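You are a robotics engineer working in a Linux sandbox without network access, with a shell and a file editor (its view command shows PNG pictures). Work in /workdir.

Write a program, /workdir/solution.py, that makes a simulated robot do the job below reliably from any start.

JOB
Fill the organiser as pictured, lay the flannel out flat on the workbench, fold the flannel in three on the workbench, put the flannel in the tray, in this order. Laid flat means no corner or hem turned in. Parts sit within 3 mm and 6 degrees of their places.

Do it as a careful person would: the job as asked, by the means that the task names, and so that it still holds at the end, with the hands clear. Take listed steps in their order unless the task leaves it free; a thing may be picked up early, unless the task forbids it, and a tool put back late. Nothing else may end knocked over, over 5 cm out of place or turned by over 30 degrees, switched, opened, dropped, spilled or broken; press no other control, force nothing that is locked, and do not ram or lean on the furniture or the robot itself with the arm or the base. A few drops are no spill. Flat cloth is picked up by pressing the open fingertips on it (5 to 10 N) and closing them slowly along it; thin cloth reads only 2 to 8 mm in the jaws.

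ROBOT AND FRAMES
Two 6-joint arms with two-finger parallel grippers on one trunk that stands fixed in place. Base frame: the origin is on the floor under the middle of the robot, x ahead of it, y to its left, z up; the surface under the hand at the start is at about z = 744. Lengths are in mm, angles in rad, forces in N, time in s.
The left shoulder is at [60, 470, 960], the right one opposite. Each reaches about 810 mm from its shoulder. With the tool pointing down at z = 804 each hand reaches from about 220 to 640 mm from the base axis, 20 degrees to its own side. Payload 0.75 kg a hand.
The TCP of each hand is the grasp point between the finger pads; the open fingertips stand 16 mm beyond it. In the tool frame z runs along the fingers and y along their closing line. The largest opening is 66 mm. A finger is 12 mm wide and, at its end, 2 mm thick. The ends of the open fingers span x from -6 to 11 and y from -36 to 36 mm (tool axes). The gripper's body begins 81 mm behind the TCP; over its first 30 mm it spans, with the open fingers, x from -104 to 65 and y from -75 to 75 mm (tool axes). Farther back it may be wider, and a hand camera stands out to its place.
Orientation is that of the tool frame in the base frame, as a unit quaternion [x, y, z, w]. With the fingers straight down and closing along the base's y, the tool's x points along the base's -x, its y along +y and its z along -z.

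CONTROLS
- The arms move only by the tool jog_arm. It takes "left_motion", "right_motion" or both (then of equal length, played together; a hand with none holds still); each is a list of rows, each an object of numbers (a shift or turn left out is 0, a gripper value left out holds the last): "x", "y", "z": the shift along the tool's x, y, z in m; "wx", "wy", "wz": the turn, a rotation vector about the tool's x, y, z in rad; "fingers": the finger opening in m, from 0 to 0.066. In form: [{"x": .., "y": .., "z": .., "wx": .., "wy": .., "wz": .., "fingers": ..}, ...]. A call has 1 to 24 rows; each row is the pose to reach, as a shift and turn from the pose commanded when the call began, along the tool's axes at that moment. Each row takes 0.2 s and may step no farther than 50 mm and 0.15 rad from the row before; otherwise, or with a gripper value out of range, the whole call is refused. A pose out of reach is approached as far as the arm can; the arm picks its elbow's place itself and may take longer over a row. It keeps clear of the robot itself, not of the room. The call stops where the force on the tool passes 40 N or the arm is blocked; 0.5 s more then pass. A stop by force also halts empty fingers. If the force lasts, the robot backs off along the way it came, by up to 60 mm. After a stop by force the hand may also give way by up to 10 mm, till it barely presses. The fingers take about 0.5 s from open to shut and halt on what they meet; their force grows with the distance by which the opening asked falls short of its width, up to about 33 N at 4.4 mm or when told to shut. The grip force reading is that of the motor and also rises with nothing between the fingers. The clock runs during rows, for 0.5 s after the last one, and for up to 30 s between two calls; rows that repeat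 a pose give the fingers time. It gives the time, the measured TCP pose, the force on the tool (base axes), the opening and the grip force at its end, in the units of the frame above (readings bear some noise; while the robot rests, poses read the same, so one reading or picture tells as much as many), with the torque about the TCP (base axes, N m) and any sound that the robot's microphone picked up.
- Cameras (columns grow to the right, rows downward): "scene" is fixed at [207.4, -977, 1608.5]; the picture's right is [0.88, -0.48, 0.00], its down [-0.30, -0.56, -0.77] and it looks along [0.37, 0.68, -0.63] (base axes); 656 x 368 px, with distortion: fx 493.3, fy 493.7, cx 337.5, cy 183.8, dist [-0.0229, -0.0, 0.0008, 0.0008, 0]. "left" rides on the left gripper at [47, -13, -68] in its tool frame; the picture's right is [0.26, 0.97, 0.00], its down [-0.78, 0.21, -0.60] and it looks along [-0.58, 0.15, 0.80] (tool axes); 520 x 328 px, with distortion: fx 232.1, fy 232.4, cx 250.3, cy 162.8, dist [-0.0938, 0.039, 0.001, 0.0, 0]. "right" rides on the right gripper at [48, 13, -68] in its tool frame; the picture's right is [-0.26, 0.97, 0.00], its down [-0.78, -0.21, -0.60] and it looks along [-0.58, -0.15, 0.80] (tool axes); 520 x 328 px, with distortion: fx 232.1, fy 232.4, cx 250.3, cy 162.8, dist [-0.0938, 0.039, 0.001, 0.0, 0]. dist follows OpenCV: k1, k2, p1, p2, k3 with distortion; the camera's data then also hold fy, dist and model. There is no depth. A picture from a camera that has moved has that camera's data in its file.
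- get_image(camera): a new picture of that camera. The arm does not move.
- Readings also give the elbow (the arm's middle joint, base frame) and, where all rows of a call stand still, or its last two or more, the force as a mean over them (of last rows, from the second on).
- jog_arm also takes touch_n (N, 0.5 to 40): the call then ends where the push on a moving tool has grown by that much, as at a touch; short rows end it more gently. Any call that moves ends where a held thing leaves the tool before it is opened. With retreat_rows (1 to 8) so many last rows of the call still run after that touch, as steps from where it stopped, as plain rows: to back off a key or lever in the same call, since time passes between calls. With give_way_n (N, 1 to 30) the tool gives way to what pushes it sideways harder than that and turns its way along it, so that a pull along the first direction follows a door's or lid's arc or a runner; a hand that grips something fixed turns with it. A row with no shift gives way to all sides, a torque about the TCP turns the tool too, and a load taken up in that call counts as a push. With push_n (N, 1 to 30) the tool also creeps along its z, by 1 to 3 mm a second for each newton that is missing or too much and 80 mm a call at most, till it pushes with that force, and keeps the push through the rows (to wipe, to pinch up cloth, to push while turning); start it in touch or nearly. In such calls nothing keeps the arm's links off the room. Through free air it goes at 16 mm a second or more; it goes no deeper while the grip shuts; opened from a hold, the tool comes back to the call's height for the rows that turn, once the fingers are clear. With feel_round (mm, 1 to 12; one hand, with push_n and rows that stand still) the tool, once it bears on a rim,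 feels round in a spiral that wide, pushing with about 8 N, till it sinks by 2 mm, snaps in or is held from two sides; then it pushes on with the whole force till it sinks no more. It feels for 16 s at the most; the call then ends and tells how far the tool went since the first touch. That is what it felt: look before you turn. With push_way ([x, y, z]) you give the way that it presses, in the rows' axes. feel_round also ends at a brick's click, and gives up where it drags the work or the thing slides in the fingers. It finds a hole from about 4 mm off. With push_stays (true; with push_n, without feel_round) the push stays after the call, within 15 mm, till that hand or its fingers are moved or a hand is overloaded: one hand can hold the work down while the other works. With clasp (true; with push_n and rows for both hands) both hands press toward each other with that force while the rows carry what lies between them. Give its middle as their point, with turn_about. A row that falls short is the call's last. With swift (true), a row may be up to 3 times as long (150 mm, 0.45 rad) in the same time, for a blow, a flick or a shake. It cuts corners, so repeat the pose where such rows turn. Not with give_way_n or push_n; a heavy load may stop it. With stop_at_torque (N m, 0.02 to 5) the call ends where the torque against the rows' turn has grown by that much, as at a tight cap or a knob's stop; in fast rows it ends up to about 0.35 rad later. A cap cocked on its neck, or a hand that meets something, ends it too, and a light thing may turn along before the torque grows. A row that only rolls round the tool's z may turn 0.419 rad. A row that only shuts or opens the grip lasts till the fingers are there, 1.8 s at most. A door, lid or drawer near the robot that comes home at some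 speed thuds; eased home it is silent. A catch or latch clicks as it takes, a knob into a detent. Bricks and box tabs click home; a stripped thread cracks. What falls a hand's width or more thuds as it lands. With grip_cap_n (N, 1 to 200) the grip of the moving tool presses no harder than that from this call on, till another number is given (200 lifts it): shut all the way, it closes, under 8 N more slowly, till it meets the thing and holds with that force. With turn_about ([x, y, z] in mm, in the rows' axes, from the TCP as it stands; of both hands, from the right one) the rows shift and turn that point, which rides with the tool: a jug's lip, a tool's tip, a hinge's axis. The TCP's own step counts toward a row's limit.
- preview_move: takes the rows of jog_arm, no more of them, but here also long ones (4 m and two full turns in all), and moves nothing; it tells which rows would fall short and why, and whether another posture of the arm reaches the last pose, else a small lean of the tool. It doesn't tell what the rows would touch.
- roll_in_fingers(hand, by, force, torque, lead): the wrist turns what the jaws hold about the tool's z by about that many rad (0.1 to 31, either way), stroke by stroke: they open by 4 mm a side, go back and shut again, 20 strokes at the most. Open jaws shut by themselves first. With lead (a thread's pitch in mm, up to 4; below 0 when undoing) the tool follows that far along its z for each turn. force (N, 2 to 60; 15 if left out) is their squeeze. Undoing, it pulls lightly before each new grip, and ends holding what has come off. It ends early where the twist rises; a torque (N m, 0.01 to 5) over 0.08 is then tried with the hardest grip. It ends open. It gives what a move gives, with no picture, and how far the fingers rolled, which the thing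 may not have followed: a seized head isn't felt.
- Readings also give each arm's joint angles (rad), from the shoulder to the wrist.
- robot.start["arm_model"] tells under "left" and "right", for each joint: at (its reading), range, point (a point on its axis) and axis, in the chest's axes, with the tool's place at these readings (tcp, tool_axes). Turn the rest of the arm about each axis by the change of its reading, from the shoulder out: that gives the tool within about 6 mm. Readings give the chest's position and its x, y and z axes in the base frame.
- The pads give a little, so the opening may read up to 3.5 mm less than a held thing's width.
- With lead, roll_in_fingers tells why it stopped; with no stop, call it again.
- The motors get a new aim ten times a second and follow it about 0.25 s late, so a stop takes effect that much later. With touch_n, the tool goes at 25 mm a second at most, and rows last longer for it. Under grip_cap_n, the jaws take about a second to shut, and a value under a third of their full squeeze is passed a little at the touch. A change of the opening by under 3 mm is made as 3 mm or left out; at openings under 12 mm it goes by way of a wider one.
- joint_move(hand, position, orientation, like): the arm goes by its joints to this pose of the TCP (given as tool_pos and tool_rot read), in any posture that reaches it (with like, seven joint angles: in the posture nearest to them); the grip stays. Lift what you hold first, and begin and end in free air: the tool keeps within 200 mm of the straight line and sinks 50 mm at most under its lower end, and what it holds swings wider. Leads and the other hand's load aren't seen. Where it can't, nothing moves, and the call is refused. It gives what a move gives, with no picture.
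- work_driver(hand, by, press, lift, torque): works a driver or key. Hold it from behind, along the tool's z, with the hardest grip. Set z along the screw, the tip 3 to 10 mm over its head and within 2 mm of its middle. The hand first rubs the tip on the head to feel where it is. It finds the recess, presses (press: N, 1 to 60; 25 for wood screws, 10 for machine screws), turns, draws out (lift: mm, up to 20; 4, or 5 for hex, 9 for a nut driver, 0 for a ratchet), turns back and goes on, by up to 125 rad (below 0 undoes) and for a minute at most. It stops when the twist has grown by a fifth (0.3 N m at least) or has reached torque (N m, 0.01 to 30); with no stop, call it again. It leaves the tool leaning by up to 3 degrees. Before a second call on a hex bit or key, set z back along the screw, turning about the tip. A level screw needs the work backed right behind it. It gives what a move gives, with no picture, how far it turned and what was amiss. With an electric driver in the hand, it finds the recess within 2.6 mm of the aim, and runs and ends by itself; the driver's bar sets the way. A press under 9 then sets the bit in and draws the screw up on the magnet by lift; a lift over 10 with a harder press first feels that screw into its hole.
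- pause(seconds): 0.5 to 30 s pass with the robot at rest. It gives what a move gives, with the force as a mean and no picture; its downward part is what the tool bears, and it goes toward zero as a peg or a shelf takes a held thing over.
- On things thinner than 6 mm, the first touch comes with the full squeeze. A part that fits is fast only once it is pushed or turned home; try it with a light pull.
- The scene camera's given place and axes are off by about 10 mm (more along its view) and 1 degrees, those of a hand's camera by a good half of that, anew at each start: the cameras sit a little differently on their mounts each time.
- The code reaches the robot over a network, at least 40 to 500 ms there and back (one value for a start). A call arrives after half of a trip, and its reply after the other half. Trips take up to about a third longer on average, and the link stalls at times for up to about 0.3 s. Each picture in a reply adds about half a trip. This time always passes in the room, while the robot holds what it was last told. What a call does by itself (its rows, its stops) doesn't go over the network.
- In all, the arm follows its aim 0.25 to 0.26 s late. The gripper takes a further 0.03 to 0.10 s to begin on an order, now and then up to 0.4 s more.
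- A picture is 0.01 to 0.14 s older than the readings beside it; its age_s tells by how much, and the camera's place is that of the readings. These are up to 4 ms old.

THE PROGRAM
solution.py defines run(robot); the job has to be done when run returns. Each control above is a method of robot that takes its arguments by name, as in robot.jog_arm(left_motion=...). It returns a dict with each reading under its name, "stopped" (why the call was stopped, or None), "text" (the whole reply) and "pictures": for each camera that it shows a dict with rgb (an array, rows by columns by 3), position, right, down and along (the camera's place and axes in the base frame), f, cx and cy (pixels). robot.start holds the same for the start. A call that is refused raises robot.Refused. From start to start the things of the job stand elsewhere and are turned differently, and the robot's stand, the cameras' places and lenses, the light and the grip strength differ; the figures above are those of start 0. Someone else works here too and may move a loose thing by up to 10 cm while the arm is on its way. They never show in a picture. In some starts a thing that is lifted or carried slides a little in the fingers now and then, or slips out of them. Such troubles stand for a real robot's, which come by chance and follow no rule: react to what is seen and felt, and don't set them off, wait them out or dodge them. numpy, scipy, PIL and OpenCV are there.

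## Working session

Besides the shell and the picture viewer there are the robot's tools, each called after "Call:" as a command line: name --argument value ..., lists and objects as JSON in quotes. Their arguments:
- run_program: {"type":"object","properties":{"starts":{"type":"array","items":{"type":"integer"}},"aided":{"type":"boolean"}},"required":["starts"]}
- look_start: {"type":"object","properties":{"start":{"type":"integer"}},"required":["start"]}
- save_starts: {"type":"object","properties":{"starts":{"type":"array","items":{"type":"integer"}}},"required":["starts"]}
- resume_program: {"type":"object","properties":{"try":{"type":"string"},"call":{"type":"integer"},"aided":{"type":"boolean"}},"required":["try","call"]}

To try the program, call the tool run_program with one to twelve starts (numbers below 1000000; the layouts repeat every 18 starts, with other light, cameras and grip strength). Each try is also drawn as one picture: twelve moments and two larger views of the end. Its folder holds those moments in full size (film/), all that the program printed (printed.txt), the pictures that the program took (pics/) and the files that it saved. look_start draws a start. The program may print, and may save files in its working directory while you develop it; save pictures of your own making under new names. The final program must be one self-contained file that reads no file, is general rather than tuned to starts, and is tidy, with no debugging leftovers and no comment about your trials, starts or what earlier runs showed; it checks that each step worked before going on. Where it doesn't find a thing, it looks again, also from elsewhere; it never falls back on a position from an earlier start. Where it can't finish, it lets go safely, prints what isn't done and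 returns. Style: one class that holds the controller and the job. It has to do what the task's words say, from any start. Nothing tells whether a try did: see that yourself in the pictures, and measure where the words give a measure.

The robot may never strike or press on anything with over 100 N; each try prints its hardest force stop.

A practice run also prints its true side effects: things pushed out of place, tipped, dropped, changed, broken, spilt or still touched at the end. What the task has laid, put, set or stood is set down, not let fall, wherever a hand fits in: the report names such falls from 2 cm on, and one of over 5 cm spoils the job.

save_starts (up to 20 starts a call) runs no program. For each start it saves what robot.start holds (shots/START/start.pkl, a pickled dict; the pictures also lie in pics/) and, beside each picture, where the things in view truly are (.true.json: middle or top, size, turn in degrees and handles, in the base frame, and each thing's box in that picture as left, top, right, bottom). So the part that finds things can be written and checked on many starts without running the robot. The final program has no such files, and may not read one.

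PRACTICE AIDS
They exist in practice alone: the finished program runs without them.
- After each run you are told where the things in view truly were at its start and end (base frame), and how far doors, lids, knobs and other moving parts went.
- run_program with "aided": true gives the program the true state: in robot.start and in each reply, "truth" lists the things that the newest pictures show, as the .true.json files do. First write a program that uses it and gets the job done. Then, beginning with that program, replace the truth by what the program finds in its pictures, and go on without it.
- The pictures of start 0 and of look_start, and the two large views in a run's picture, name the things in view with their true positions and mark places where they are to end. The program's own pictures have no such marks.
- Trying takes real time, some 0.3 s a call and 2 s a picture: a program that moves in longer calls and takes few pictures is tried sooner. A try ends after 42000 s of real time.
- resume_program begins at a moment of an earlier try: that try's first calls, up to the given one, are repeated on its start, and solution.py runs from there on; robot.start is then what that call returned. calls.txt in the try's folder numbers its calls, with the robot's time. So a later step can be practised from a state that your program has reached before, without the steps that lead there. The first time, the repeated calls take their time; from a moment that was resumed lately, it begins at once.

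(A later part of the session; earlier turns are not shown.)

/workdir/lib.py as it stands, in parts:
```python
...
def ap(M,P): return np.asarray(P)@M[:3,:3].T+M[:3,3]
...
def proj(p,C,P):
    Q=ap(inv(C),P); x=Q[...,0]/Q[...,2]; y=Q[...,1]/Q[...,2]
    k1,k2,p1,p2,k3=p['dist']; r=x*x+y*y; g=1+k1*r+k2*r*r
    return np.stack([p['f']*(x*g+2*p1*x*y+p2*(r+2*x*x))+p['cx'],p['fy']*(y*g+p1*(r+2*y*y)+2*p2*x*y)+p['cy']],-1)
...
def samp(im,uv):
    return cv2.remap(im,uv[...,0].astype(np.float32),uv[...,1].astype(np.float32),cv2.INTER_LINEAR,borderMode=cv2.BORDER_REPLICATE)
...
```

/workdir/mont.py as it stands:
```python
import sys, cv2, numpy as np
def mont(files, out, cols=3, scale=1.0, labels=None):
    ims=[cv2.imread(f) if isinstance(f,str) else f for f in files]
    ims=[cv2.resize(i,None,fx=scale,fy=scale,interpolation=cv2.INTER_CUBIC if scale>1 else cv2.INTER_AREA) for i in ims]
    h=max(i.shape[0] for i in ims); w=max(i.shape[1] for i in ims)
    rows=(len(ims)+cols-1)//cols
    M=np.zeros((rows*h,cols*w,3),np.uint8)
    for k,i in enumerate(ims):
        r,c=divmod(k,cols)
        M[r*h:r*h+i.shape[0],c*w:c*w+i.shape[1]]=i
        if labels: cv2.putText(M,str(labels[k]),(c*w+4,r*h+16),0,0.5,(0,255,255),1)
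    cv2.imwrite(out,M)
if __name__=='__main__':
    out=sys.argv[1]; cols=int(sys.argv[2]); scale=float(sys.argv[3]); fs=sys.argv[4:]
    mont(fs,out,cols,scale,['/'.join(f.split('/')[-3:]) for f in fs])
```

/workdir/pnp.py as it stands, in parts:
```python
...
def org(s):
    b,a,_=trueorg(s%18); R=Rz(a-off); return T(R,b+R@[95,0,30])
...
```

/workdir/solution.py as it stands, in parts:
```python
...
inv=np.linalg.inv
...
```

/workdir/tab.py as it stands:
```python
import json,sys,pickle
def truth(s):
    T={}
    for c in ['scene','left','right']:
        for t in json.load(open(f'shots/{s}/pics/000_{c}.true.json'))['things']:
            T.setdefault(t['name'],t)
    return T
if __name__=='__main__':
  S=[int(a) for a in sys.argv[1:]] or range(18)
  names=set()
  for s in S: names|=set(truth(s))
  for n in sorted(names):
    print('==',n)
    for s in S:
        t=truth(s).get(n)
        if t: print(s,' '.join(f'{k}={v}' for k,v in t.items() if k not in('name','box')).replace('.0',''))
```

```bash
cd /workdir; mkdir -p src; cat > src/00_head.py <<'E'
"""Fill the facial organiser, then spread the flannel, fold it in three and put it in the tray.

Lengths are in mm and poses are 4x4 matrices in the base frame. Joint angles are in rad; other
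angles are in degrees.
"""
import itertools
from types import SimpleNamespace

import cv2
import numpy as np
from numpy.linalg import inv, norm
from scipy.spatial.transform import Rotation


class FacialJob:
    """The controller of both arms and the job that it does."""

E
cat > src/10_math.py <<'E'
    # ------------------------------------------------------------------ geometry

    @staticmethod
    def frame(position=(0, 0, 0), rotation=None):
        pose = np.eye(4)
        pose[:3, 3] = position
        if rotation is not None:
            pose[:3, :3] = rotation
        return pose

    @staticmethod
    def turn(axes, *degrees):
        """The rotation by the given angles about moving axes, such as "ZY"."""
        return Rotation.from_euler(axes, degrees, degrees=True).as_matrix().reshape(3, 3)

    @classmethod
    def twist(cls, vector):
        """The pose for a shift and a rotation vector."""
        return cls.frame(vector[:3], Rotation.from_rotvec(vector[3:]).as_matrix())

    @staticmethod
    def untwist(pose):
        return np.r_[pose[:3, 3], Rotation.from_matrix(pose[:3, :3]).as_rotvec()]

    @classmethod
    def between(cls, first, second, share):
        return first @ cls.twist(cls.untwist(inv(first) @ second) * share)

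    @classmethod
    def raised(cls, pose, height):
        return cls.frame((0, 0, height)) @ pose

    @classmethod
    def downward(cls, yaw=0.0, pitch=0.0, roll=0.0):
        """A tool orientation; a pitch above zero points the fingers back under the camera."""
        return cls.turn("ZYX", yaw, pitch, roll) @ np.diag([-1.0, 1.0, -1.0])

    @staticmethod
    def apply(pose, points):
        return np.asarray(points, float) @ pose[:3, :3].T + pose[:3, 3]

    @staticmethod
    def unit(vectors):
        return vectors / np.maximum(norm(vectors, axis=-1, keepdims=True), 1e-9)

    @staticmethod
    def bearing(vector):
        return float(np.degrees(np.arctan2(vector[1], vector[0])))

    @staticmethod
    def wrap(degrees, period=360.0):
        return (degrees + period / 2) % period - period / 2

    @staticmethod
    def solve(misfit, start, softness, spread, rounds=3):
        """Robust Gauss-Newton. The unknowns are expected within `spread` of zero.

        Gives the unknowns and the information that the misfit holds about them.
        """
        x = np.array(start, float)
        for _ in range(rounds):
            base = misfit(x)
            slope = np.array([misfit(x + d) - base for d in np.diag(spread * 1e-3)]).T / (spread * 1e-3)
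            weighted = slope.T / (1 + (base / softness) ** 2)
            information = weighted @ slope
            x -= np.linalg.solve(information + np.diag(spread ** -2.0), weighted @ base + x / spread ** 2)
        return x, information

E
cat > src/20_arm.py <<'E'
    # ------------------------------------------------------------------ arms

    HANDS = ("left", "right")
    SIDE = {"left": 1, "right": -1}
    JOINTS = [0, 1, 3, 4, 5, 6]
    JOINT_SIGN = {"left": np.array([-1, 1, 1, -1, 1, -1]), "right": np.ones(6)}
    UPPER_ARM, ELBOW_OFFSET, FOREARM, WRIST = 300.0, 59.5, 300.0, 199.7
    # How far the aim has to lead a joint against friction and weight, going down and going up.
    LEAD = np.array([[-1.5, -20, -9, -3.5, -3.5, -3], [1.5, 5, 5, 3.5, 3.5, 3]]) * 1e-3
    WIDE = 66.0
    TIP = np.array([3.0, 0.0, 16.5])

    def chain(self, q):
        """The tool pose relative to the shoulder."""
        q = np.degrees(q)
        upper = self.turn("ZY", *q[:2])
        fore = self.turn("ZY", q[0], q[1] + q[2])
        tool = fore @ self.turn("ZYZ", *q[3:])
        elbow = upper @ [self.ELBOW_OFFSET, 0, self.UPPER_ARM]
        return self.frame(elbow + fore[:, 2] * self.FOREARM + tool[:, 2] * self.WRIST, tool)

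    def unchain(self, pose):
        """The joint angles for a tool pose relative to the shoulder; stretched if it is too far."""
        wrist = pose[:3, 3] - self.WRIST * pose[:3, 2]
        upper, fore = np.hypot(self.ELBOW_OFFSET, self.UPPER_ARM), self.FOREARM
        crook = np.arctan2(self.ELBOW_OFFSET, self.UPPER_ARM)
        bend = np.arccos(np.clip((wrist @ wrist - upper ** 2 - fore ** 2) / (2 * upper * fore), -1, 1))
        waist = np.arctan2(wrist[1], wrist[0])
        lean = np.arctan2(norm(wrist[:2]), wrist[2]) - np.arctan2(fore * np.sin(bend), upper + fore * np.cos(bend))
        rest = self.turn("ZY", *np.degrees([waist, lean + bend])).T @ pose[:3, :3]
        return np.array([waist, lean - crook, bend + crook, np.arctan2(rest[1, 2], rest[0, 2]),
                         np.arccos(np.clip(rest[2, 2], -1, 1)), np.arctan2(rest[2, 1], -rest[2, 0])])

    def shoulder(self, hand, errors=None):
        errors = self.arms[hand].errors if errors is None else errors
        return self.arms[hand].shoulder @ self.twist(np.r_[errors[12:17], 0])

    def mount(self, hand, errors=None):
        """The pose of the hand's camera in its tool frame."""
        errors = self.arms[hand].errors if errors is None else errors
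        return self.arms[hand].mount @ self.twist(errors[6:12])

    def tool(self, hand, q=None, errors=None):
        """The calibrated tool pose for joint readings, by default the present ones."""
        arm = self.arms[hand]
        errors = arm.errors if errors is None else errors
        return self.shoulder(hand, errors) @ self.chain((arm.q if q is None else q) + errors[:6])

    def joints(self, hand, pose):
        """The joint readings at which the tool truly has this pose."""
        return self.unchain(inv(self.shoulder(hand)) @ pose) - self.arms[hand].errors[:6]

    def reaches(self, hand, pose):
        """Whether the pose lies clear of the joints' limits and of a stretched elbow or wrist."""
        q, limits = self.joints(hand, pose), self.arms[hand].limits
        return bool(np.all(q > limits[:, 0] + 0.07) and np.all(q < limits[:, 1] - 0.07)
                    and q[2] > 0.4 and q[4] > 0.35 and abs(q[3]) < 1.9)

    def read(self, reply):
        """Take over the readings of a reply."""
        for hand, arm in self.arms.items():
            arm.read = self.frame(reply[hand + "_tool_pos"],
                                  Rotation.from_quat(reply[hand + "_tool_rot"]).as_matrix())
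            motors = np.array(reply[hand + "_joint angles"])[self.JOINTS] * self.JOINT_SIGN[hand]
            derived = self.unchain(inv(arm.shoulder) @ arm.read)
            arm.q = derived if np.abs(derived - motors).max() < 0.02 else motors
            arm.opening = reply[hand + "_opening"]
            arm.force = np.array(reply[hand + "_contact_force"], float)

    def send(self, aims, fingers=None, **options):
        """Play lists of aims (uncalibrated poses, by hand). Gives why it was stopped, or None."""
        fingers = fingers or {}
        count = len(next(iter(aims.values())))
        steps, last = [], {hand: self.arms[hand].aim for hand in aims}
        for k in range(count):
            moves = [self.untwist(inv(last[hand]) @ aims[hand][k]) for hand in aims]
            cuts = int(max(max(norm(m[:3]) / 48, norm(m[3:]) / 0.145) for m in moves)) + 1
            steps += [(k, {hand: self.between(last[hand], aims[hand][k], cut / cuts) for hand in aims})
                      for cut in range(1, cuts + 1)]
            last = steps[-1][1]
        for first in range(0, len(steps), 24):
            batch, motions = steps[first:first + 24], {}
            for hand in aims:
                rows = motions[hand + "_motion"] = []
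                for k, poses in batch:
                    move = self.untwist(inv(self.arms[hand].aim) @ poses[hand]) * [1e-3, 1e-3, 1e-3, 1, 1, 1]
                    rows.append(dict(zip(("x", "y", "z", "wx", "wy", "wz"), map(float, move))))
                    if hand in fingers:
                        opening = np.broadcast_to(fingers[hand], count)[k]
                        rows[-1]["fingers"] = float(np.clip(opening, 0, self.WIDE)) / 1000
            reply = self.robot.jog_arm(**motions, **options)
            self.read(reply)
            for hand in aims:
                self.arms[hand].aim = self.arms[hand].read if reply["stopped"] else batch[-1][1][hand]
            if reply["stopped"]:
                return reply["stopped"]
        return None

    def follow(self, paths, fingers=None, free=True, **options):
        """Lead the tools through calibrated poses, aiming each joint ahead by what it lags.

        After a move through free air, what is left over improves that lead.
        """
        aims, ends = {}, {}
        for hand, path in paths.items():
            arm = self.arms[hand]
            aims[hand], before, way = [], arm.q, np.zeros(6)
            for pose in path:
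                q = self.joints(hand, pose)
                way = np.where(np.abs(q - before) > 4e-4, np.sign(q - before), way)
                before = np.where(np.abs(q - before) > 4e-4, q, before)
                lead = (arm.lead[0] * (1 - way) + arm.lead[1] * (1 + way)) / 2
                aims[hand].append(arm.shoulder @ self.chain(q + lead))
            ends[hand], arm.goal = (q, way), path[-1]
        stopped = self.send(aims, fingers, **options)
        for hand, (q, way) in ends.items():
            arm = self.arms[hand]
            if stopped:
                arm.goal = self.tool(hand)
            elif free:
                share = np.where([way < 0, way > 0], 0.6, 0.15 * np.abs(way))
                arm.lead = np.clip(arm.lead + share * np.clip(q - arm.q, -0.015, 0.015),
                                   self.LEAD - 0.03, self.LEAD + 0.03)
        return stopped

    def line(self, hand, start, goal, shares):
        """Poses on a straight line, turning the way round that the wrist can go."""
        first, last = self.joints(hand, start), self.joints(hand, goal)
        return [self.frame(start[:3, 3] + (goal[:3, 3] - start[:3, 3]) * share,
                           self.tool(hand, first + (last - first) * share)[:3, :3]) for share in shares]

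    def travel(self, routes, speed=180.0, fingers=None, free=True, **options):
        """Move one or both hands through equally many waypoints, easing in and out."""
        routes = {hand: [self.tool(hand)] + list(route) for hand, route in routes.items()}
        spans = []
        for hand, route in routes.items():
            q = np.array([self.joints(hand, pose) for pose in route])
            lengths = norm(np.diff([pose[:3, 3] for pose in route], axis=0), axis=1)
            spans.append(np.maximum(lengths / (speed * 0.2), np.abs(np.diff(q, axis=0)).max(1) / 0.125))
        marks = np.r_[0, np.cumsum(np.max(spans, axis=0) + 1e-6)]
        count = int(marks[-1]) + (1 if marks[-1] < 0.5 else 2)
        pace = np.minimum(np.minimum(np.arange(count) + 1, np.arange(count)[::-1] + 0.6), 2.0)
        progress = np.interp(np.cumsum(pace) / pace.sum() * marks[-1], marks, np.arange(len(marks)))
        legs = np.minimum(progress.astype(int), len(marks) - 2)
        paths = {hand: [pose for leg in np.unique(legs)
                        for pose in self.line(hand, route[leg], route[leg + 1], progress[legs == leg] - leg)]
                 for hand, route in routes.items()}
        return self.follow(paths, fingers, free, **options)

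    def move(self, hand, *route, speed=180.0, opening=None, free=True, **options):
        fingers = None if opening is None else {hand: opening}
        return self.travel({hand: route}, speed, fingers, free, **options)

    def settle(self, goals, within=1.0, point=TIP, tries=6):
        """Nudge the tools till a point on them lies over its goal; the height counts less."""
        for _ in range(tries):
            astray = {hand: [goal] for hand, goal in goals.items()
                      if norm((self.apply(goal, point) - self.apply(self.tool(hand), point)) * [1, 1, 0.4]) > within}
            if not astray or self.follow(astray):
                break

    def grip(self, openings, rows=1, **options):
        """Move the fingers evenly to the openings while the arms hold still."""
        fingers = {hand: np.linspace(self.arms[hand].opening, opening, rows + 1)[1:]
                   for hand, opening in openings.items()}
        return self.send({hand: [self.arms[hand].aim] * rows for hand in openings}, fingers, **options)

E
cat > src/05_init.py <<'E'
    def __init__(self, robot):
        self.robot = robot
        start = robot.start
        self.arms = {}
        for hand in self.HANDS:
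            model = start["arm_model"][hand]
            self.arms[hand] = SimpleNamespace(
                shoulder=self.frame(np.round(np.add(start["chest position"], model["point"][1]))),
                limits=np.array(model["range"])[self.JOINTS], errors=np.zeros(17), lead=self.LEAD.copy())
        self.read(start)
        for hand, arm in self.arms.items():
            arm.aim = arm.goal = arm.read
            arm.mount = inv(arm.read) @ self.given_camera(start["pictures"][hand])

    @classmethod
    def given_camera(cls, picture):
        axes = np.column_stack([picture["right"], picture["down"], picture["along"]])
        return cls.frame(picture["position"], Rotation.from_matrix(axes).as_matrix())

E
cat > dev.py <<'E'

import pickle, copy, time, traceback, base64, zlib
np.set_printoptions(precision=1, suppress=True, linewidth=200)
class Rec:
    """Logs every call with a snapshot of the controller."""
    def __init__(s, robot):
        s.r = robot; s.start = robot.start; s.Refused = robot.Refused; s.log = [dict(robot.start)]; s.job = None; s.marks = {}
    def __getattr__(s, name):
        def call(**kw):
            r = getattr(s.r, name)(**kw); d = dict(r); d['call'] = (name, kw); d['cpu'] = time.process_time(); s.log.append(d)
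            if r.get('stopped'): print(f'   [call {len(s.log)-1}] STOPPED', r['stopped'])
            return r
        return call
class Dev(FacialJob):
    def n(s): return len(s.robot.log) - 1
    def say(s, *a): print(f'[{s.n()}]', *a)
    def mark(s, name):
        s.robot.marks[name] = (s.n(), copy.deepcopy({k: v for k, v in s.__dict__.items() if k not in ('robot', 'views', 'keep')})); s.say('MARK', name)
    def truth(s):
        D = {}
        for r in s.robot.log:
            for t in r.get('truth', []): D[t['name']] = t
        return D
STATE = None
def run(robot):
    import io, contextlib
    rec = Rec(robot)
    if STATE:
        job = Dev.__new__(Dev); job.robot = rec; job.__dict__.update(pickle.loads(zlib.decompress(base64.b64decode(STATE)))); job.views = []
    else:
        job = Dev(rec)
    job.keep = []
    with open('out.txt', 'w') as f, contextlib.redirect_stdout(f):
        try: main(job)
        except Exception: print(traceback.format_exc())
    pickle.dump(dict(log=rec.log, marks=rec.marks, keep=job.keep), open('log.pkl', 'wb'))
E
cat > build.py <<'E'
"""build.py                 -> final solution.py
   build.py exp.py [run mark] -> dev solution (dev.py + exp.py's main(job)); with run/mark embeds the state for resume_program"""
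import sys,glob,pickle,base64,zlib
body=''.join(open(f).read() for f in sorted(glob.glob('src/*.py'))).rstrip()+'\n'
open('job.py','w').write(body)
if len(sys.argv)==1:
    open('solution.py','w').write(body+'\n\ndef run(robot):\n    FacialJob(robot).run()\n')
elif sys.argv[1]!='-':
    s=body+open('dev.py').read()+open(sys.argv[1]).read()
    if len(sys.argv)>2:
        n,st=pickle.load(open(f'runs/{sys.argv[2]}/log.pkl','rb'))['marks'][sys.argv[3]]
        s+=f'\nSTATE={base64.b64encode(zlib.compress(pickle.dumps(st)))!r}\n'; print('resume at call',n)
    open('solution.py','w').write(s); compile(s,'s','exec')
E
cat > e1.py <<'E'
def vantage(j,h,target,dist,yaw,pitch,v=-0.2):
    R=j.downward(yaw,pitch); m=j.mount(h)
    return j.frame(np.array(target)-R@j.apply(m,j.unit(np.array([0,v,1.]))*dist),R)
def main(j):
    D=j.truth(); b=np.array(D['facial kit board']['centre']); O=b+[95,0,30]; tr=np.array((D.get('tray') or {'centre':D['cloth tray']['top']})['centre']); fl=np.array(D['flannel']['centre'])
    def see(h,M):
        if not j.reaches(h,M): j.say('no reach',h,M[:3,3],j.joints(h,M)); return
        j.move(h,M); j.say(h,M[:3,3],j.untwist(inv(M)@j.tool(h))*[1,1,1,57,57,57]); j.robot.get_image(camera=h)
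    j.travel({'left':[j.frame((430,380,1030),j.downward(0,25))],'right':[j.frame((400,-290,1030),j.downward(0,20))]})
    for h in j.HANDS: j.robot.get_image(camera=h)
    h='left'
    for t,d,y,p in [(O,260,90,20),(O,250,0,25),(O,330,0,-15),(O,260,-80,20),(O,260,-150,20),(b+[-80,30,30],300,-150,0),(b+[-80,30,30],300,-80,0),(b+[-80,-50,30],320,0,20),(b+[-80,110,30],320,0,20),(b+[-80,30,30],300,80,0),(fl,320,-30,10),(tr,450,-65,-15)]:
        see(h,vantage(j,h,t,d,y,p))
    j.move(h,j.frame((300,600,1050),j.downward(20)))
    h='right'
    for t,d,y,p in [(tr,330,-70,25),(tr,330,10,15),(tr,350,10,-15),(tr,330,100,15),(fl,380,50,-5),(O,500,65,-35),(O,420,70,-25)]:
        see(h,vantage(j,h,t,d,y,p))
E
python3 build.py e1.py
```

```text
(no output)
```

Call:
run_program --starts '[1,2,3,5,6,8,9]' --aided true

```text
start 1: the program ran to its end; ended at 62 s after 37 calls; force stops 0; side effects: none; picture: runs/006_start1/film.png
truly, at the start (base frame, mm): cleanser bottle middle [362.0, 408.0, 792.0], turned -180.0 degrees; rose toner flask middle [303.0, 448.0, 790.0], turned -6.0 degrees; serum dropper bottle middle [351.0, 550.0, 753.0], turned -175.0 degrees; clay mask pot middle [282.0, 377.0, 771.0], turned -84.0 degrees; mask mixing cup middle [265.0, 289.0, 769.0], turned -88.0 degrees; eye balm pot middle [244.0, 469.0, 769.0], turned 108.0 degrees; flannel middle [467.0, 99.0, 757.0], its own corners [[495.0, 8.0, 743.0], [482.0, 79.0, 743.0], [492.0, 285.0, 751.0], [614.0, 74.0, 744.0]], 41% lying open; workbench top [622.0, 66.0, 740.0], turned -84.0 degrees; cloth tray top [507.0, -285.0, 744.0], turned -109.0 degrees; facial kit board middle [397.0, 389.0, 744.0], turned -84.0 degrees; facial organiser middle [491.0, 399.0, 761.0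], turned -84.0 degrees; tray middle [507.0, -285.0, 750.0], turned -109.0 degrees
truly, at the end (base frame, mm): cleanser bottle middle [362.0, 408.0, 792.0], turned -180.0 degrees; rose toner flask middle [303.0, 448.0, 790.0], turned -6.0 degrees; serum dropper bottle middle [351.0, 550.0, 753.0], turned -175.0 degrees; clay mask pot middle [282.0, 377.0, 771.0], turned -84.0 degrees; mask mixing cup middle [265.0, 289.0, 769.0], turned -88.0 degrees; eye balm pot middle [244.0, 469.0, 769.0], turned 108.0 degrees; flannel middle [467.0, 99.0, 757.0], its own corners [[495.0, 8.0, 743.0], [482.0, 79.0, 743.0], [492.0, 285.0, 751.0], [614.0, 74.0, 744.0]], 41% lying open; workbench top [622.0, 66.0, 740.0], turned -84.0 degrees; cloth tray top [507.0, -285.0, 744.0], turned -109.0 degrees; facial kit board middle [397.0, 389.0, 744.0], turned -84.0 degrees; facial organiser middle [491.0, 399.0, 761.0], turned -84.0 degrees

start 2: the program ran to its end; ended at 66 s after 36 calls; force stops 0; side effects: none; picture: runs/006_start2/film.png
truly, at the start (base frame, mm): cleanser bottle middle [374.0, 284.0, 790.0], turned -83.0 degrees; rose toner flask middle [338.0, 528.0, 755.0], turned 39.0 degrees; serum dropper bottle middle [285.0, 444.0, 785.0], turned -179.0 degrees; clay mask pot middle [256.0, 341.0, 769.0], turned -175.0 degrees; mask mixing cup middle [294.0, 271.0, 767.0], turned -83.0 degrees; eye balm pot middle [229.0, 430.0, 767.0], turned 50.0 degrees; flannel middle [473.0, 73.0, 755.0], its own corners [[503.0, -17.0, 741.0], [489.0, 53.0, 741.0], [496.0, 259.0, 749.0], [621.0, 51.0, 742.0]], 41% lying open; workbench top [630.0, 43.0, 738.0], turned -83.0 degrees; facial kit board middle [399.0, 362.0, 742.0], turned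 -83.0 degrees; tray middle [486.0, -319.0, 748.0], turned -64.0 degrees; facial organiser middle [493.0, 374.0, 759.0], turned -83.0 degrees
truly, at the end (base frame, mm): cleanser bottle middle [374.0, 284.0, 790.0], turned -83.0 degrees; rose toner flask middle [338.0, 528.0, 755.0], turned 39.0 degrees; serum dropper bottle middle [285.0, 444.0, 785.0], turned -179.0 degrees; clay mask pot middle [256.0, 341.0, 769.0], turned -175.0 degrees; mask mixing cup middle [294.0, 271.0, 767.0], turned -83.0 degrees; eye balm pot middle [229.0, 430.0, 767.0], turned 50.0 degrees; flannel middle [473.0, 73.0, 755.0], its own corners [[503.0, -17.0, 741.0], [489.0, 53.0, 741.0], [496.0, 259.0, 749.0], [621.0, 51.0, 742.0]], 41% lying open; workbench top [630.0, 43.0, 738.0], turned -83.0 degrees; cloth tray top [486.0, -319.0, 742.0], turned -64.0 degrees; facial kit board middle [399.0, 362.0, 742.0], turned -83.0 degrees; facial organiser middle [493.0, 374.0, 759.0], turned -83.0 degrees

start 3: the program ran to its end; ended at 57 s after 36 calls; force stops 0; side effects: none; picture: runs/006_start3/film.png
truly, at the start (base frame, mm): cleanser bottle middle [292.0, 441.0, 764.0], turned -2.0 degrees; rose toner flask middle [399.0, 307.0, 796.0], turned 92.0 degrees; serum dropper bottle middle [402.0, 256.0, 793.0], turned -91.0 degrees; clay mask pot middle [300.0, 287.0, 777.0], turned 64.0 degrees; mask mixing cup middle [321.0, 180.0, 775.0], turned -91.0 degrees; eye balm pot middle [417.0, 375.0, 775.0], turned 80.0 degrees; flannel middle [469.0, -41.0, 763.0], its own corners [[486.0, -135.0, 749.0], [482.0, -63.0, 748.0], [518.0, 140.0, 757.0], [612.0, -84.0, 750.0]], 41% lying open; workbench top [619.0, -94.0, 746.0], turned -91.0 degrees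; cloth tray top [446.0, -424.0, 750.0], turned -108.0 degrees; tray middle [446.0, -424.0, 756.0], turned -108.0 degrees; facial kit board middle [437.0, 255.0, 750.0], turned -91.0 degrees; facial organiser middle [532.0, 253.0, 767.0], turned -91.0 degrees
truly, at the end (base frame, mm): cleanser bottle middle [292.0, 441.0, 764.0], turned -2.0 degrees; rose toner flask middle [399.0, 307.0, 796.0], turned 92.0 degrees; serum dropper bottle middle [402.0, 256.0, 793.0], turned -91.0 degrees; clay mask pot middle [300.0, 287.0, 777.0], turned 64.0 degrees; mask mixing cup middle [321.0, 180.0, 775.0], turned -91.0 degrees; eye balm pot middle [417.0, 375.0, 775.0], turned 80.0 degrees; flannel middle [469.0, -41.0, 763.0], its own corners [[486.0, -135.0, 749.0], [482.0, -63.0, 748.0], [518.0, 140.0, 757.0], [612.0, -84.0, 750.0]], 41% lying open; workbench top [619.0, -94.0, 746.0], turned -91.0 degrees; facial kit board middle [437.0, 255.0, 750.0], turned -91.0 degrees; facial organiser middle [532.0, 253.0, 767.0], turned -91.0 degrees; facial leaflet middle [777.0, 135.0, 878.0], turned -97.0 degrees

start 5: the program ran to its end; ended at 57 s after 32 calls; force stops 0; side effects: none; picture: runs/006_start5/film.png
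truly, at the start (base frame, mm): cleanser bottle middle [415.0, 384.0, 785.0], turned -91.0 degrees; rose toner flask middle [419.0, 534.0, 783.0], turned -91.0 degrees; serum dropper bottle middle [417.0, 459.0, 780.0], turned -91.0 degrees; clay mask pot middle [350.0, 478.0, 764.0], turned -38.0 degrees; mask mixing cup middle [299.0, 354.0, 762.0], turned -63.0 degrees; eye balm pot middle [305.0, 581.0, 762.0], turned -21.0 degrees; flannel middle [484.0, 162.0, 750.0], its own corners [[501.0, 68.0, 736.0], [497.0, 140.0, 736.0], [533.0, 343.0, 744.0], [627.0, 119.0, 737.0]], 41% lying open; workbench top [634.0, 109.0, 733.0], turned -91.0 degrees; cloth tray top [427.0, -93.0, 737.0], turned -84.0 degrees; facial kit board middle [452.0, 458.0, 737.0], turned -91.0 degrees; tray middle [427.0, -93.0, 743.0], turned -84.0 degrees; facial organiser middle [547.0, 456.0, 754.0], turned -91.0 degrees
truly, at the end (base frame, mm): cleanser bottle middle [415.0, 384.0, 785.0], turned -91.0 degrees; rose toner flask middle [419.0, 534.0, 783.0], turned -91.0 degrees; serum dropper bottle middle [417.0, 459.0, 780.0], turned -91.0 degrees; clay mask pot middle [350.0, 478.0, 764.0], turned -38.0 degrees; mask mixing cup middle [299.0, 354.0, 762.0], turned -63.0 degrees; eye balm pot middle [305.0, 581.0, 762.0], turned -21.0 degrees; flannel middle [484.0, 162.0, 750.0], its own corners [[501.0, 68.0, 736.0], [497.0, 140.0, 736.0], [533.0, 343.0, 744.0], [627.0, 119.0, 737.0]], 41% lying open; workbench top [634.0, 109.0, 733.0], turned -91.0 degrees; cloth tray top [427.0, -93.0, 737.0], turned -84.0 degrees; tray middle [427.0, -93.0, 743.0], turned -84.0 degrees; facial kit board middle [452.0, 458.0, 737.0], turned -91.0 degrees; facial organiser middle [547.0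, 456.0, 754.0], turned -91.0 degrees

start 6: the program ran to its end; ended at 74 s after 39 calls; force stops 0; side effects: none; picture: runs/006_start6/film.png
truly, at the start (base frame, mm): cleanser bottle middle [375.0, 282.0, 782.0], turned -83.0 degrees; rose toner flask middle [355.0, 454.0, 780.0], turned -119.0 degrees; serum dropper bottle middle [334.0, 392.0, 777.0], turned 1.0 degrees; clay mask pot middle [266.0, 373.0, 761.0], turned -51.0 degrees; mask mixing cup middle [307.0, 215.0, 756.0], turned -172.0 degrees; eye balm pot middle [288.0, 444.0, 759.0], turned 99.0 degrees; flannel middle [474.0, 71.0, 747.0], its own corners [[504.0, -19.0, 733.0], [490.0, 51.0, 733.0], [497.0, 257.0, 741.0], [622.0, 49.0, 734.0]], 41% lying open; workbench top [631.0, 40.0, 730.0], turned -83.0 degrees; cloth tray top [472.0, -188.0, 734.0], turned -106.0 degrees; facial kit board middle [401.0, 360.0, 734.0], turned -83.0 degrees; facial organiser middle [495.0, 372.0, 751.0], turned -83.0 degrees; tray middle [472.0, -188.0, 740.0], turned -106.0 degrees
truly, at the end (base frame, mm): cleanser bottle middle [375.0, 282.0, 782.0], turned -83.0 degrees; rose toner flask middle [355.0, 454.0, 780.0], turned -119.0 degrees; serum dropper bottle middle [334.0, 392.0, 777.0], turned 1.0 degrees; clay mask pot middle [266.0, 373.0, 761.0], turned -51.0 degrees; mask mixing cup middle [307.0, 215.0, 756.0], turned -172.0 degrees; eye balm pot middle [288.0, 444.0, 759.0], turned 99.0 degrees; flannel middle [474.0, 71.0, 747.0], its own corners [[504.0, -19.0, 733.0], [490.0, 51.0, 733.0], [497.0, 257.0, 741.0], [622.0, 49.0, 734.0]], 41% lying open; workbench top [631.0, 40.0, 730.0], turned -83.0 degrees; cloth tray top [472.0, -188.0, 734.0], turned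 -106.0 degrees; tray middle [472.0, -188.0, 740.0], turned -106.0 degrees; facial kit board middle [401.0, 360.0, 734.0], turned -83.0 degrees; facial organiser middle [495.0, 372.0, 751.0], turned -83.0 degrees

start 8: the program ran to its end; ended at 74 s after 35 calls; force stops 0; side effects: none; picture: runs/006_start8/film.png
truly, at the start (base frame, mm): cleanser bottle middle [470.0, 286.0, 797.0], turned -91.0 degrees; rose toner flask middle [450.0, 542.0, 762.0], turned -70.0 degrees; clay mask pot middle [387.0, 404.0, 776.0], turned -174.0 degrees; mask mixing cup middle [392.0, 248.0, 774.0], turned -46.0 degrees; eye balm pot middle [362.0, 468.0, 774.0], turned -178.0 degrees; flannel middle [541.0, 64.0, 762.0], its own corners [[558.0, -29.0, 748.0], [553.0, 42.0, 748.0], [588.0, 245.0, 756.0], [684.0, 22.0, 749.0]], 41% lying open; workbench top [691.0, 13.0, 745.0], turned -91.0 degrees; cloth tray top [489.0, -199.0, 749.0], turned -96.0 degrees; tray middle [489.0, -199.0, 755.0], turned -96.0 degrees; facial kit board middle [506.0, 360.0, 749.0], turned -91.0 degrees; facial organiser middle [601.0, 359.0, 766.0], turned -91.0 degrees
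truly, at the end (base frame, mm): cleanser bottle middle [470.0, 286.0, 797.0], turned -91.0 degrees; rose toner flask middle [450.0, 542.0, 762.0], turned -70.0 degrees; serum dropper bottle middle [471.0, 361.0, 792.0], turned -91.0 degrees; clay mask pot middle [387.0, 404.0, 776.0], turned -174.0 degrees; mask mixing cup middle [392.0, 248.0, 774.0], turned -46.0 degrees; eye balm pot middle [362.0, 468.0, 774.0], turned -178.0 degrees; flannel middle [541.0, 64.0, 762.0], its own corners [[558.0, -29.0, 748.0], [553.0, 42.0, 748.0], [588.0, 245.0, 756.0], [684.0, 22.0, 749.0]], 41% lying open; workbench top [691.0, 13.0, 745.0], turned -91.0 degrees; cloth tray top [489.0, -199.0, 749.0], turned -96.0 degrees; tray middle [489.0, -199.0, 755.0], turned -96.0 degrees; facial kit board middle [506.0, 360.0, 749.0], turned -91.0 degrees; facial organiser middle [601.0, 359.0, 766.0], turned -91.0 degrees

start 9: the program ran to its end; ended at 55 s after 34 calls; force stops 0; side effects: none; picture: runs/006_start9/film.png
truly, at the start (base frame, mm): cleanser bottle middle [412.0, 254.0, 796.0], turned -89.0 degrees; rose toner flask middle [415.0, 424.0, 794.0], turned -153.0 degrees; serum dropper bottle middle [411.0, 329.0, 791.0], turned -89.0 degrees; clay mask pot middle [331.0, 328.0, 775.0], turned -89.0 degrees; mask mixing cup middle [339.0, 200.0, 771.0], turned 72.0 degrees; eye balm pot middle [337.0, 425.0, 773.0], turned 5.0 degrees; flannel middle [489.0, 34.0, 761.0], its own corners [[509.0, -58.0, 747.0], [503.0, 13.0, 747.0], [531.0, 217.0, 755.0], [633.0, -3.0, 748.0]], 41% lying open; workbench top [641.0, -12.0, 744.0], turned -89.0 degrees; cloth tray top [508.0, -341.0, 748.0], turned -82.0 degrees; facial kit board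 middle [446.0, 330.0, 748.0], turned -89.0 degrees; facial organiser middle [541.0, 331.0, 765.0], turned -89.0 degrees
truly, at the end (base frame, mm): cleanser bottle middle [412.0, 254.0, 796.0], turned -89.0 degrees; rose toner flask middle [415.0, 424.0, 794.0], turned -153.0 degrees; serum dropper bottle middle [411.0, 329.0, 791.0], turned -89.0 degrees; clay mask pot middle [331.0, 328.0, 775.0], turned -89.0 degrees; mask mixing cup middle [339.0, 200.0, 771.0], turned 72.0 degrees; eye balm pot middle [337.0, 425.0, 773.0], turned 5.0 degrees; flannel middle [489.0, 34.0, 761.0], its own corners [[509.0, -58.0, 747.0], [503.0, 13.0, 747.0], [531.0, 217.0, 755.0], [633.0, -3.0, 748.0]], 41% lying open; workbench top [641.0, -12.0, 744.0], turned -89.0 degrees; cloth tray top [508.0, -341.0, 748.0], turned -82.0 degrees; facial kit board middle [446.0, 330.0, 748.0], turned -89.0 degrees; facial organiser middle [541.0, 331.0, 765.0], turned -89.0 degrees
```

```bash
cd /workdir; cat runs/006_start3/out.txt; python3 mont.py tmp/a.png 5 0.72 $(ls runs/006_start3/pics/*.png | tail -n +4)
```

```text
[4] left [547.8 255.  957.8] [-1.1 -1.  -1.  -0.2  0.1 -0.2]
[5] no reach left [547.5 240.3 947.2] [-0.4  1.1  0.2 -0.2  2.2 -0.5]
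[6] left [385.8 231.5 979.4] [ 0.  -1.6 -2.5  0.5 -0.5 -0.5]
[8] left [516.5 252.2 957.8] [-0.9 -2.3 -2.   0.1 -0.2  0.5]
[10] left [524.1 268.6 957.8] [-1.7  1.9  1.9  0.2 -0.4  0. ]
[12] left [413.8 341.1 983.3] [-0.9 -0.9 -1.  -0.1  0.3  0.3]
[14] left [323.7 357.6 983.3] [-0.4  1.3 -1.7 -0.5 -0.8  0.2]
[16] left [ 352.3  182.6 1017.3] [-0.6  2.4 -0.2 -0.3 -0.1 -0.1]
[18] left [ 352.3  342.6 1017.3] [-0.5 -0.4  0.6 -0.2  0.  -0.2]
[20] left [363.5 205.4 983.3] [ 0.5 -0.   0.4  0.2 -0.1 -0.3]
[21] no reach left [418.1 -37.5 995.9] [-0.9  1.   0.2 -0.1  2.1 -0.4]
[21] no reach left [ 318.7 -238.3 1047.3] [-1.2  1.   0.2  0.   1.7 -0.1]
[23] right [ 474.3 -432.4 1001.9] [-0.6 -0.5  2.5  0.3  0.8  0.1]
[25] right [ 416.8 -405.  1001.2] [ 1.3  1.1 -1.6 -0.2 -0.1 -0.2]
[27] right [ 286.6 -425.8  971. ] [-2.5 -0.5 -2.6  0.  -1.   0.1]
[29] right [ 427.  -453.2 1001.2] [-0.5 -0.1 -0.7  0.2 -0.1  0.1]
[31] right [ 361.6 -123.6 1028. ] [-0.5  0.2  0.5  0.6 -0.  -0.1]
[33] right [ 345.9  -44.3 1003.7] [ 2.3 -2.   3.4  0.5  1.  -0.2]
[35] right [ 416.6   36.  1009.5] [ 0.1 -0.5  0.7  0.5  0.4 -0.4]
```

View /workdir/tmp/a.png

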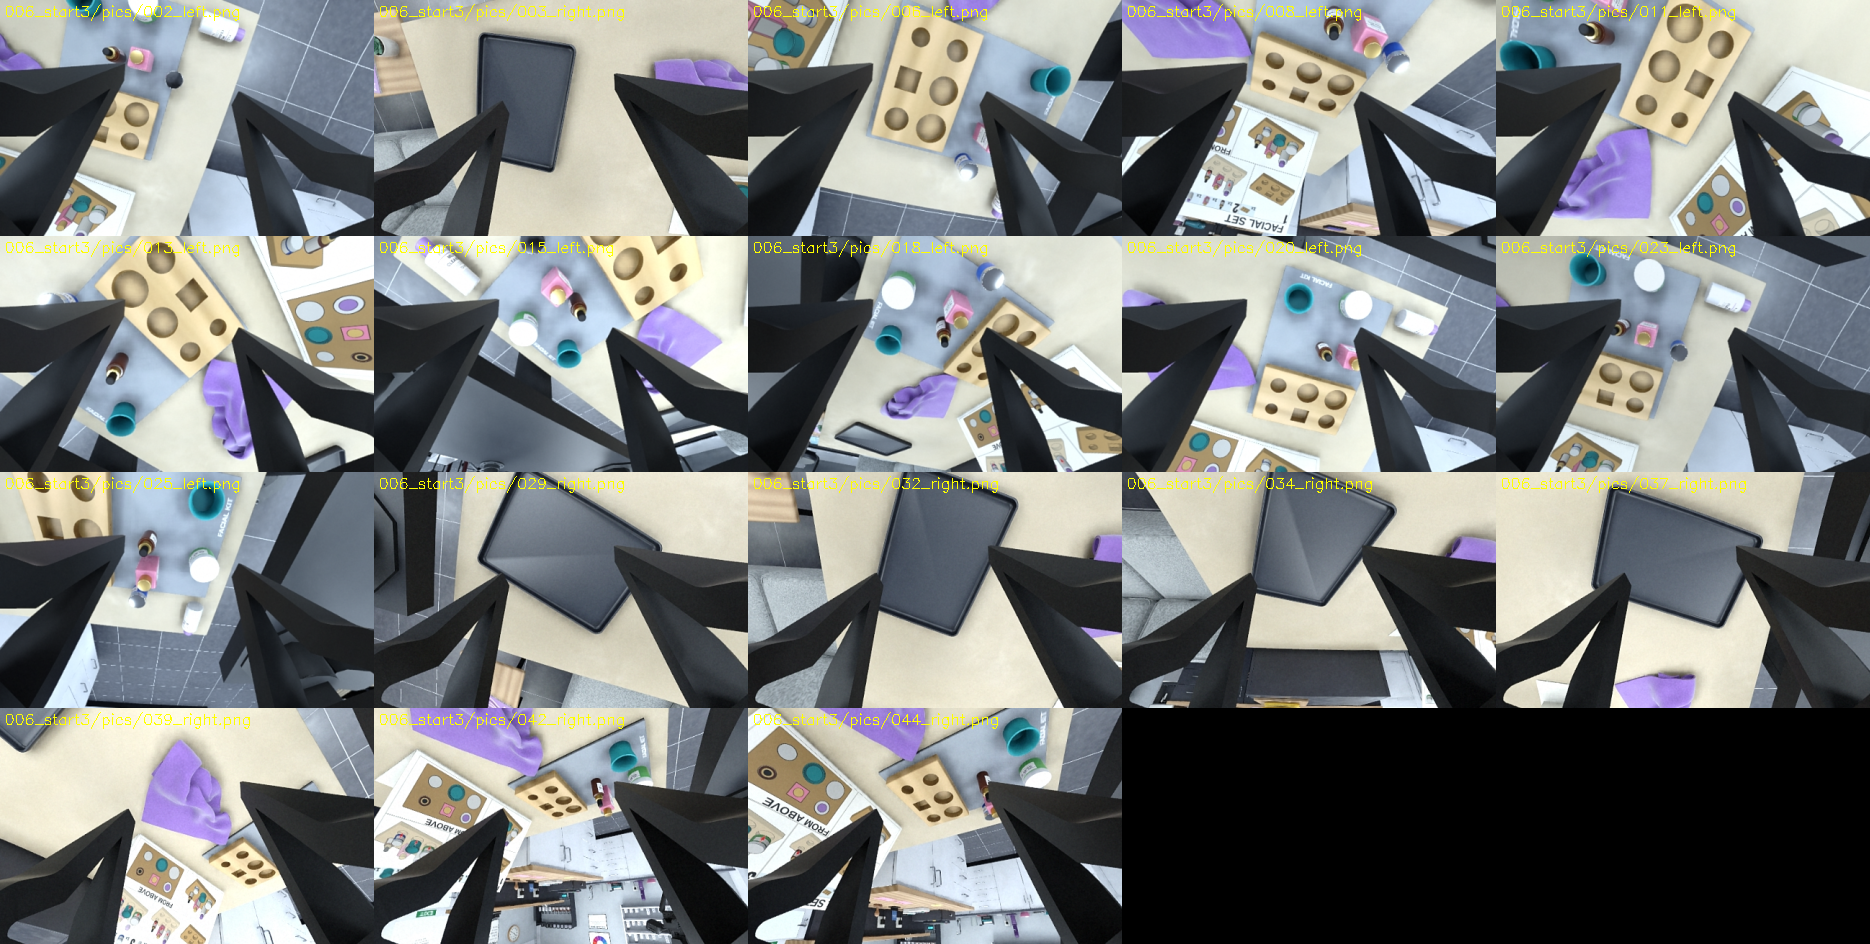

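```bash
cd /workdir; cat > t3.py <<'E'
from lib import *
from pnp import org
from tab import truth
D=pickle.load(open('tmp/pnp.pkl','rb'))
def ch(c): c=np.log(c+1.); return np.r_[np.exp(c[1]),100*(c[0]-c[1]),100*(c[2]-c[1])].round().astype(int)
def col(p,C,P):
    u=proj(p,C,P); ok=((u>0)&(u<[519,327])).all(1); 
    if ok.sum()<5: return None
    c=samp(p['rgb'],u[ok][None])[0]; c=c[c.max(1)>75]
    return ch(np.median(c,0)) if len(c)>5 else None
g=lambda x0,x1,y0,y1,z:np.array([[x,y,z] for x in np.linspace(x0,x1,9) for y in np.linspace(y0,y1,9)])
for k in list(D)[::6]:
    O=org(k[0]); p=D[k]['p']; C=D[k]['C']
    print(k,[col(p,C,ap(O,P)) for P in (g(-200,80,140,220,-34),g(-200,-80,-100,100,-26),g(-2,4,-90,90,0),g(-50,0,-330,-250,-20))])
print()
for s in range(18):
    d=pickle.load(open(f'shots/{s}/start.pkl','rb')); o=f'{s} '
    for h in('left','right','scene'):
        im=cv2.GaussianBlur(d['pictures'][h]['rgb'].astype(np.float32),(0,0),1.5).reshape(-1,3); l=np.log(im+1); a=l[:,0]-l[:,1]; b=l[:,2]-l[:,1]
        m=(im[:,1]>100)&(b<-.06)&(a<.17); f=(b>.25)&(a>.05)&(im[:,2]>80)
        o+=f'{h} bench {ch(np.median(im[m],0))} fl {ch(np.median(im[f],0)) if f.sum()>20 else None} '
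    print(o)
E
python3 t3.py | sed 's/array//g; s/  */ /g'
```

```text
(0, 'left', 1) [([172, 5, -14]), ([143, -7, 6]), ([163, 14, -31]), ([95, 20, 48])]
(0, 'left', 7) [None, ([138, -8, 5]), ([168, 13, -32]), ([106, 13, 39])]
(0, 'left', 13) [None, ([139, -7, 5]), ([178, 13, -33]), None]
(0, 'left', 19) [([186, 4, -11]), ([152, -7, 5]), ([170, 13, -32]), None]
(0, 'left', 25) [([182, 3, -13]), ([141, -7, 6]), ([172, 13, -30]), None]
(0, 'left', 31) [([189, 7, -9]), ([155, -7, 7]), ([182, 12, -31]), None]
(0, 'left', 40) [([168, 6, -10]), ([139, -7, 5]), ([164, 13, -30]), None]
(0, 'left', 47) [([194, 3, -14]), ([147, -7, 6]), ([172, 13, -30]), ([115, 18, 43])]
(0, 'right', 6) [([162, 16, -33]), None, ([164, 16, -33]), None]
(0, 'right', 21) [([176, 9, -19]), ([150, -2, 5]), ([164, 16, -32]), None]
(7, 'left', 3) [None, ([136, 2, 3]), ([168, 16, -36]), ([108, 19, 35])]
(7, 'left', 9) [([168, 7, -19]), ([146, -2, 1]), ([169, 16, -36]), None]
(7, 'left', 15) [([167, 7, -16]), ([126, 3, 0]), ([168, 16, -36]), None]
(7, 'left', 21) [([186, 7, -17]), ([142, -1, 0]), ([182, 16, -34]), None]
(7, 'left', 27) [([184, 7, -15]), ([137, 4, -1]), ([184, 15, -32]), None]
(7, 'left', 36) [([197, 8, -17]), ([161, 0, 2]), ([205, 15, -33]), None]
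(7, 'left', 45) [([173, 7, -18]), ([145, -1, 1]), ([172, 16, -34]), None]
(7, 'left', 51) [None, ([147, -1, 1]), ([173, 17, -37]), ([123, 16, 31])]
(7, 'right', 18) [([157, 15, -23]), ([129, -2, 1]), ([155, 16, -32]), None]
(7, 'right', 24) [([167, 9, -17]), ([129, 2, 3]), ([155, 16, -35]), ([78, 27, 49])]
(15, 'left', 6) [None, ([151, -1, 9]), ([195, 16, -25]), ([117, 22, 47])]
(15, 'left', 12) [([204, 7, -8]), ([159, -1, 9]), ([194, 16, -25]), ([151, 15, 35])]
(15, 'left', 18) [([209, 7, -8]), ([153, 0, 9]), ([197, 16, -26]), None]
(15, 'left', 24) [([193, 9, -9]), ([144, -2, 9]), ([179, 16, -23]), None]
(15, 'left', 30) [([219, 7, -8]), ([153, -1, 9]), ([201, 16, -25]), None]
(15, 'left', 37) [([207, 8, -8]), ([156, -1, 10]), ([193, 15, -21]), None]
(15, 'left', 45) [([199, 7, -8]), ([154, 0, 12]), ([191, 15, -20]), ([136, 21, 43])]
(15, 'right', 14) [([175, 12, -22]), ([125, -1, 2]), ([167, 17, -30]), ([117, 22, 37])]
(15, 'right', 21) [([195, 8, -14]), ([141, -1, 4]), ([175, 17, -30]), None]

0 left bench [172 4 -15] fl [102 21 48] right bench [163 7 -18] fl [93 25 47] scene bench [172 10 -18] fl [108 23 40] 
1 left bench [192 8 -16] fl [114 27 49] right bench [147 6 -16] fl [78 25 52] scene bench [181 -1 -13] fl [121 9 43] 
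2 left bench [228 2 -9] fl [140 18 48] right bench [254 0 -12] fl [148 23 46] scene bench [194 7 -12] fl [122 22 47] 
3 left bench [216 0 -8] fl [134 15 52] right bench [234 2 -9] fl [142 19 50] scene bench [202 6 -10] fl [135 17 42] 
4 left bench [173 5 -9] fl [104 23 54] right bench [182 8 -14] fl [107 26 49] scene bench [168 10 -14] fl [114 21 40] 
5 left bench [177 6 -13] fl [102 24 50] right bench [170 4 -13] fl [108 17 40] scene bench [168 8 -15] fl [107 18 41] 
6 left bench [146 8 -14] fl [85 27 51] right bench [181 7 -14] fl [104 23 48] scene bench [150 9 -18] fl [90 23 40] 
7 left bench [170 8 -18] fl [100 25 44] right bench [163 8 -18] fl [95 28 47] scene bench [195 9 -18] fl [122 22 42] 
8 left bench [230 3 -16] fl [144 19 41] right bench [201 8 -18] fl [124 24 41] scene bench [195 9 -17] fl [133 30 34] 
9 left bench [181 3 -9] fl [108 20 52] right bench [170 2 -9] fl [104 17 50] scene bench [181 6 -9] fl [113 18 46] 
10 left bench [212 1 -12] fl [134 17 49] right bench [192 4 -14] fl [110 21 47] scene bench [207 6 -15] fl [118 19 43] 
11 left bench [195 7 -18] fl [117 21 45] right bench [208 2 -10] fl [114 20 51] scene bench [220 1 -9] fl [145 13 43] 
12 left bench [187 5 -12] fl [112 21 49] right bench [203 1 -11] fl [118 19 50] scene bench [181 5 -13] fl [113 18 48] 
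13 left bench [155 10 -19] fl [91 29 46] right bench [183 9 -17] fl [101 27 48] scene bench [161 10 -20] fl [90 30 44] 
14 left bench [221 5 -13] fl [133 22 45] right bench [202 5 -13] fl [123 21 47] scene bench [208 9 -17] fl [138 19 38] 
15 left bench [197 8 -9] fl [117 25 51] right bench [191 8 -15] fl [109 27 48] scene bench [181 10 -17] fl [116 23 39] 
16 left bench [174 9 -16] fl [104 27 46] right bench [196 8 -15] fl [115 27 46] scene bench [183 11 -18] fl [114 26 38] 
17 left bench [161 10 -15] fl [96 28 49] right bench [176 11 -17] fl [109 30 49] scene bench [171 10 -14] fl [100 29 49] 
```

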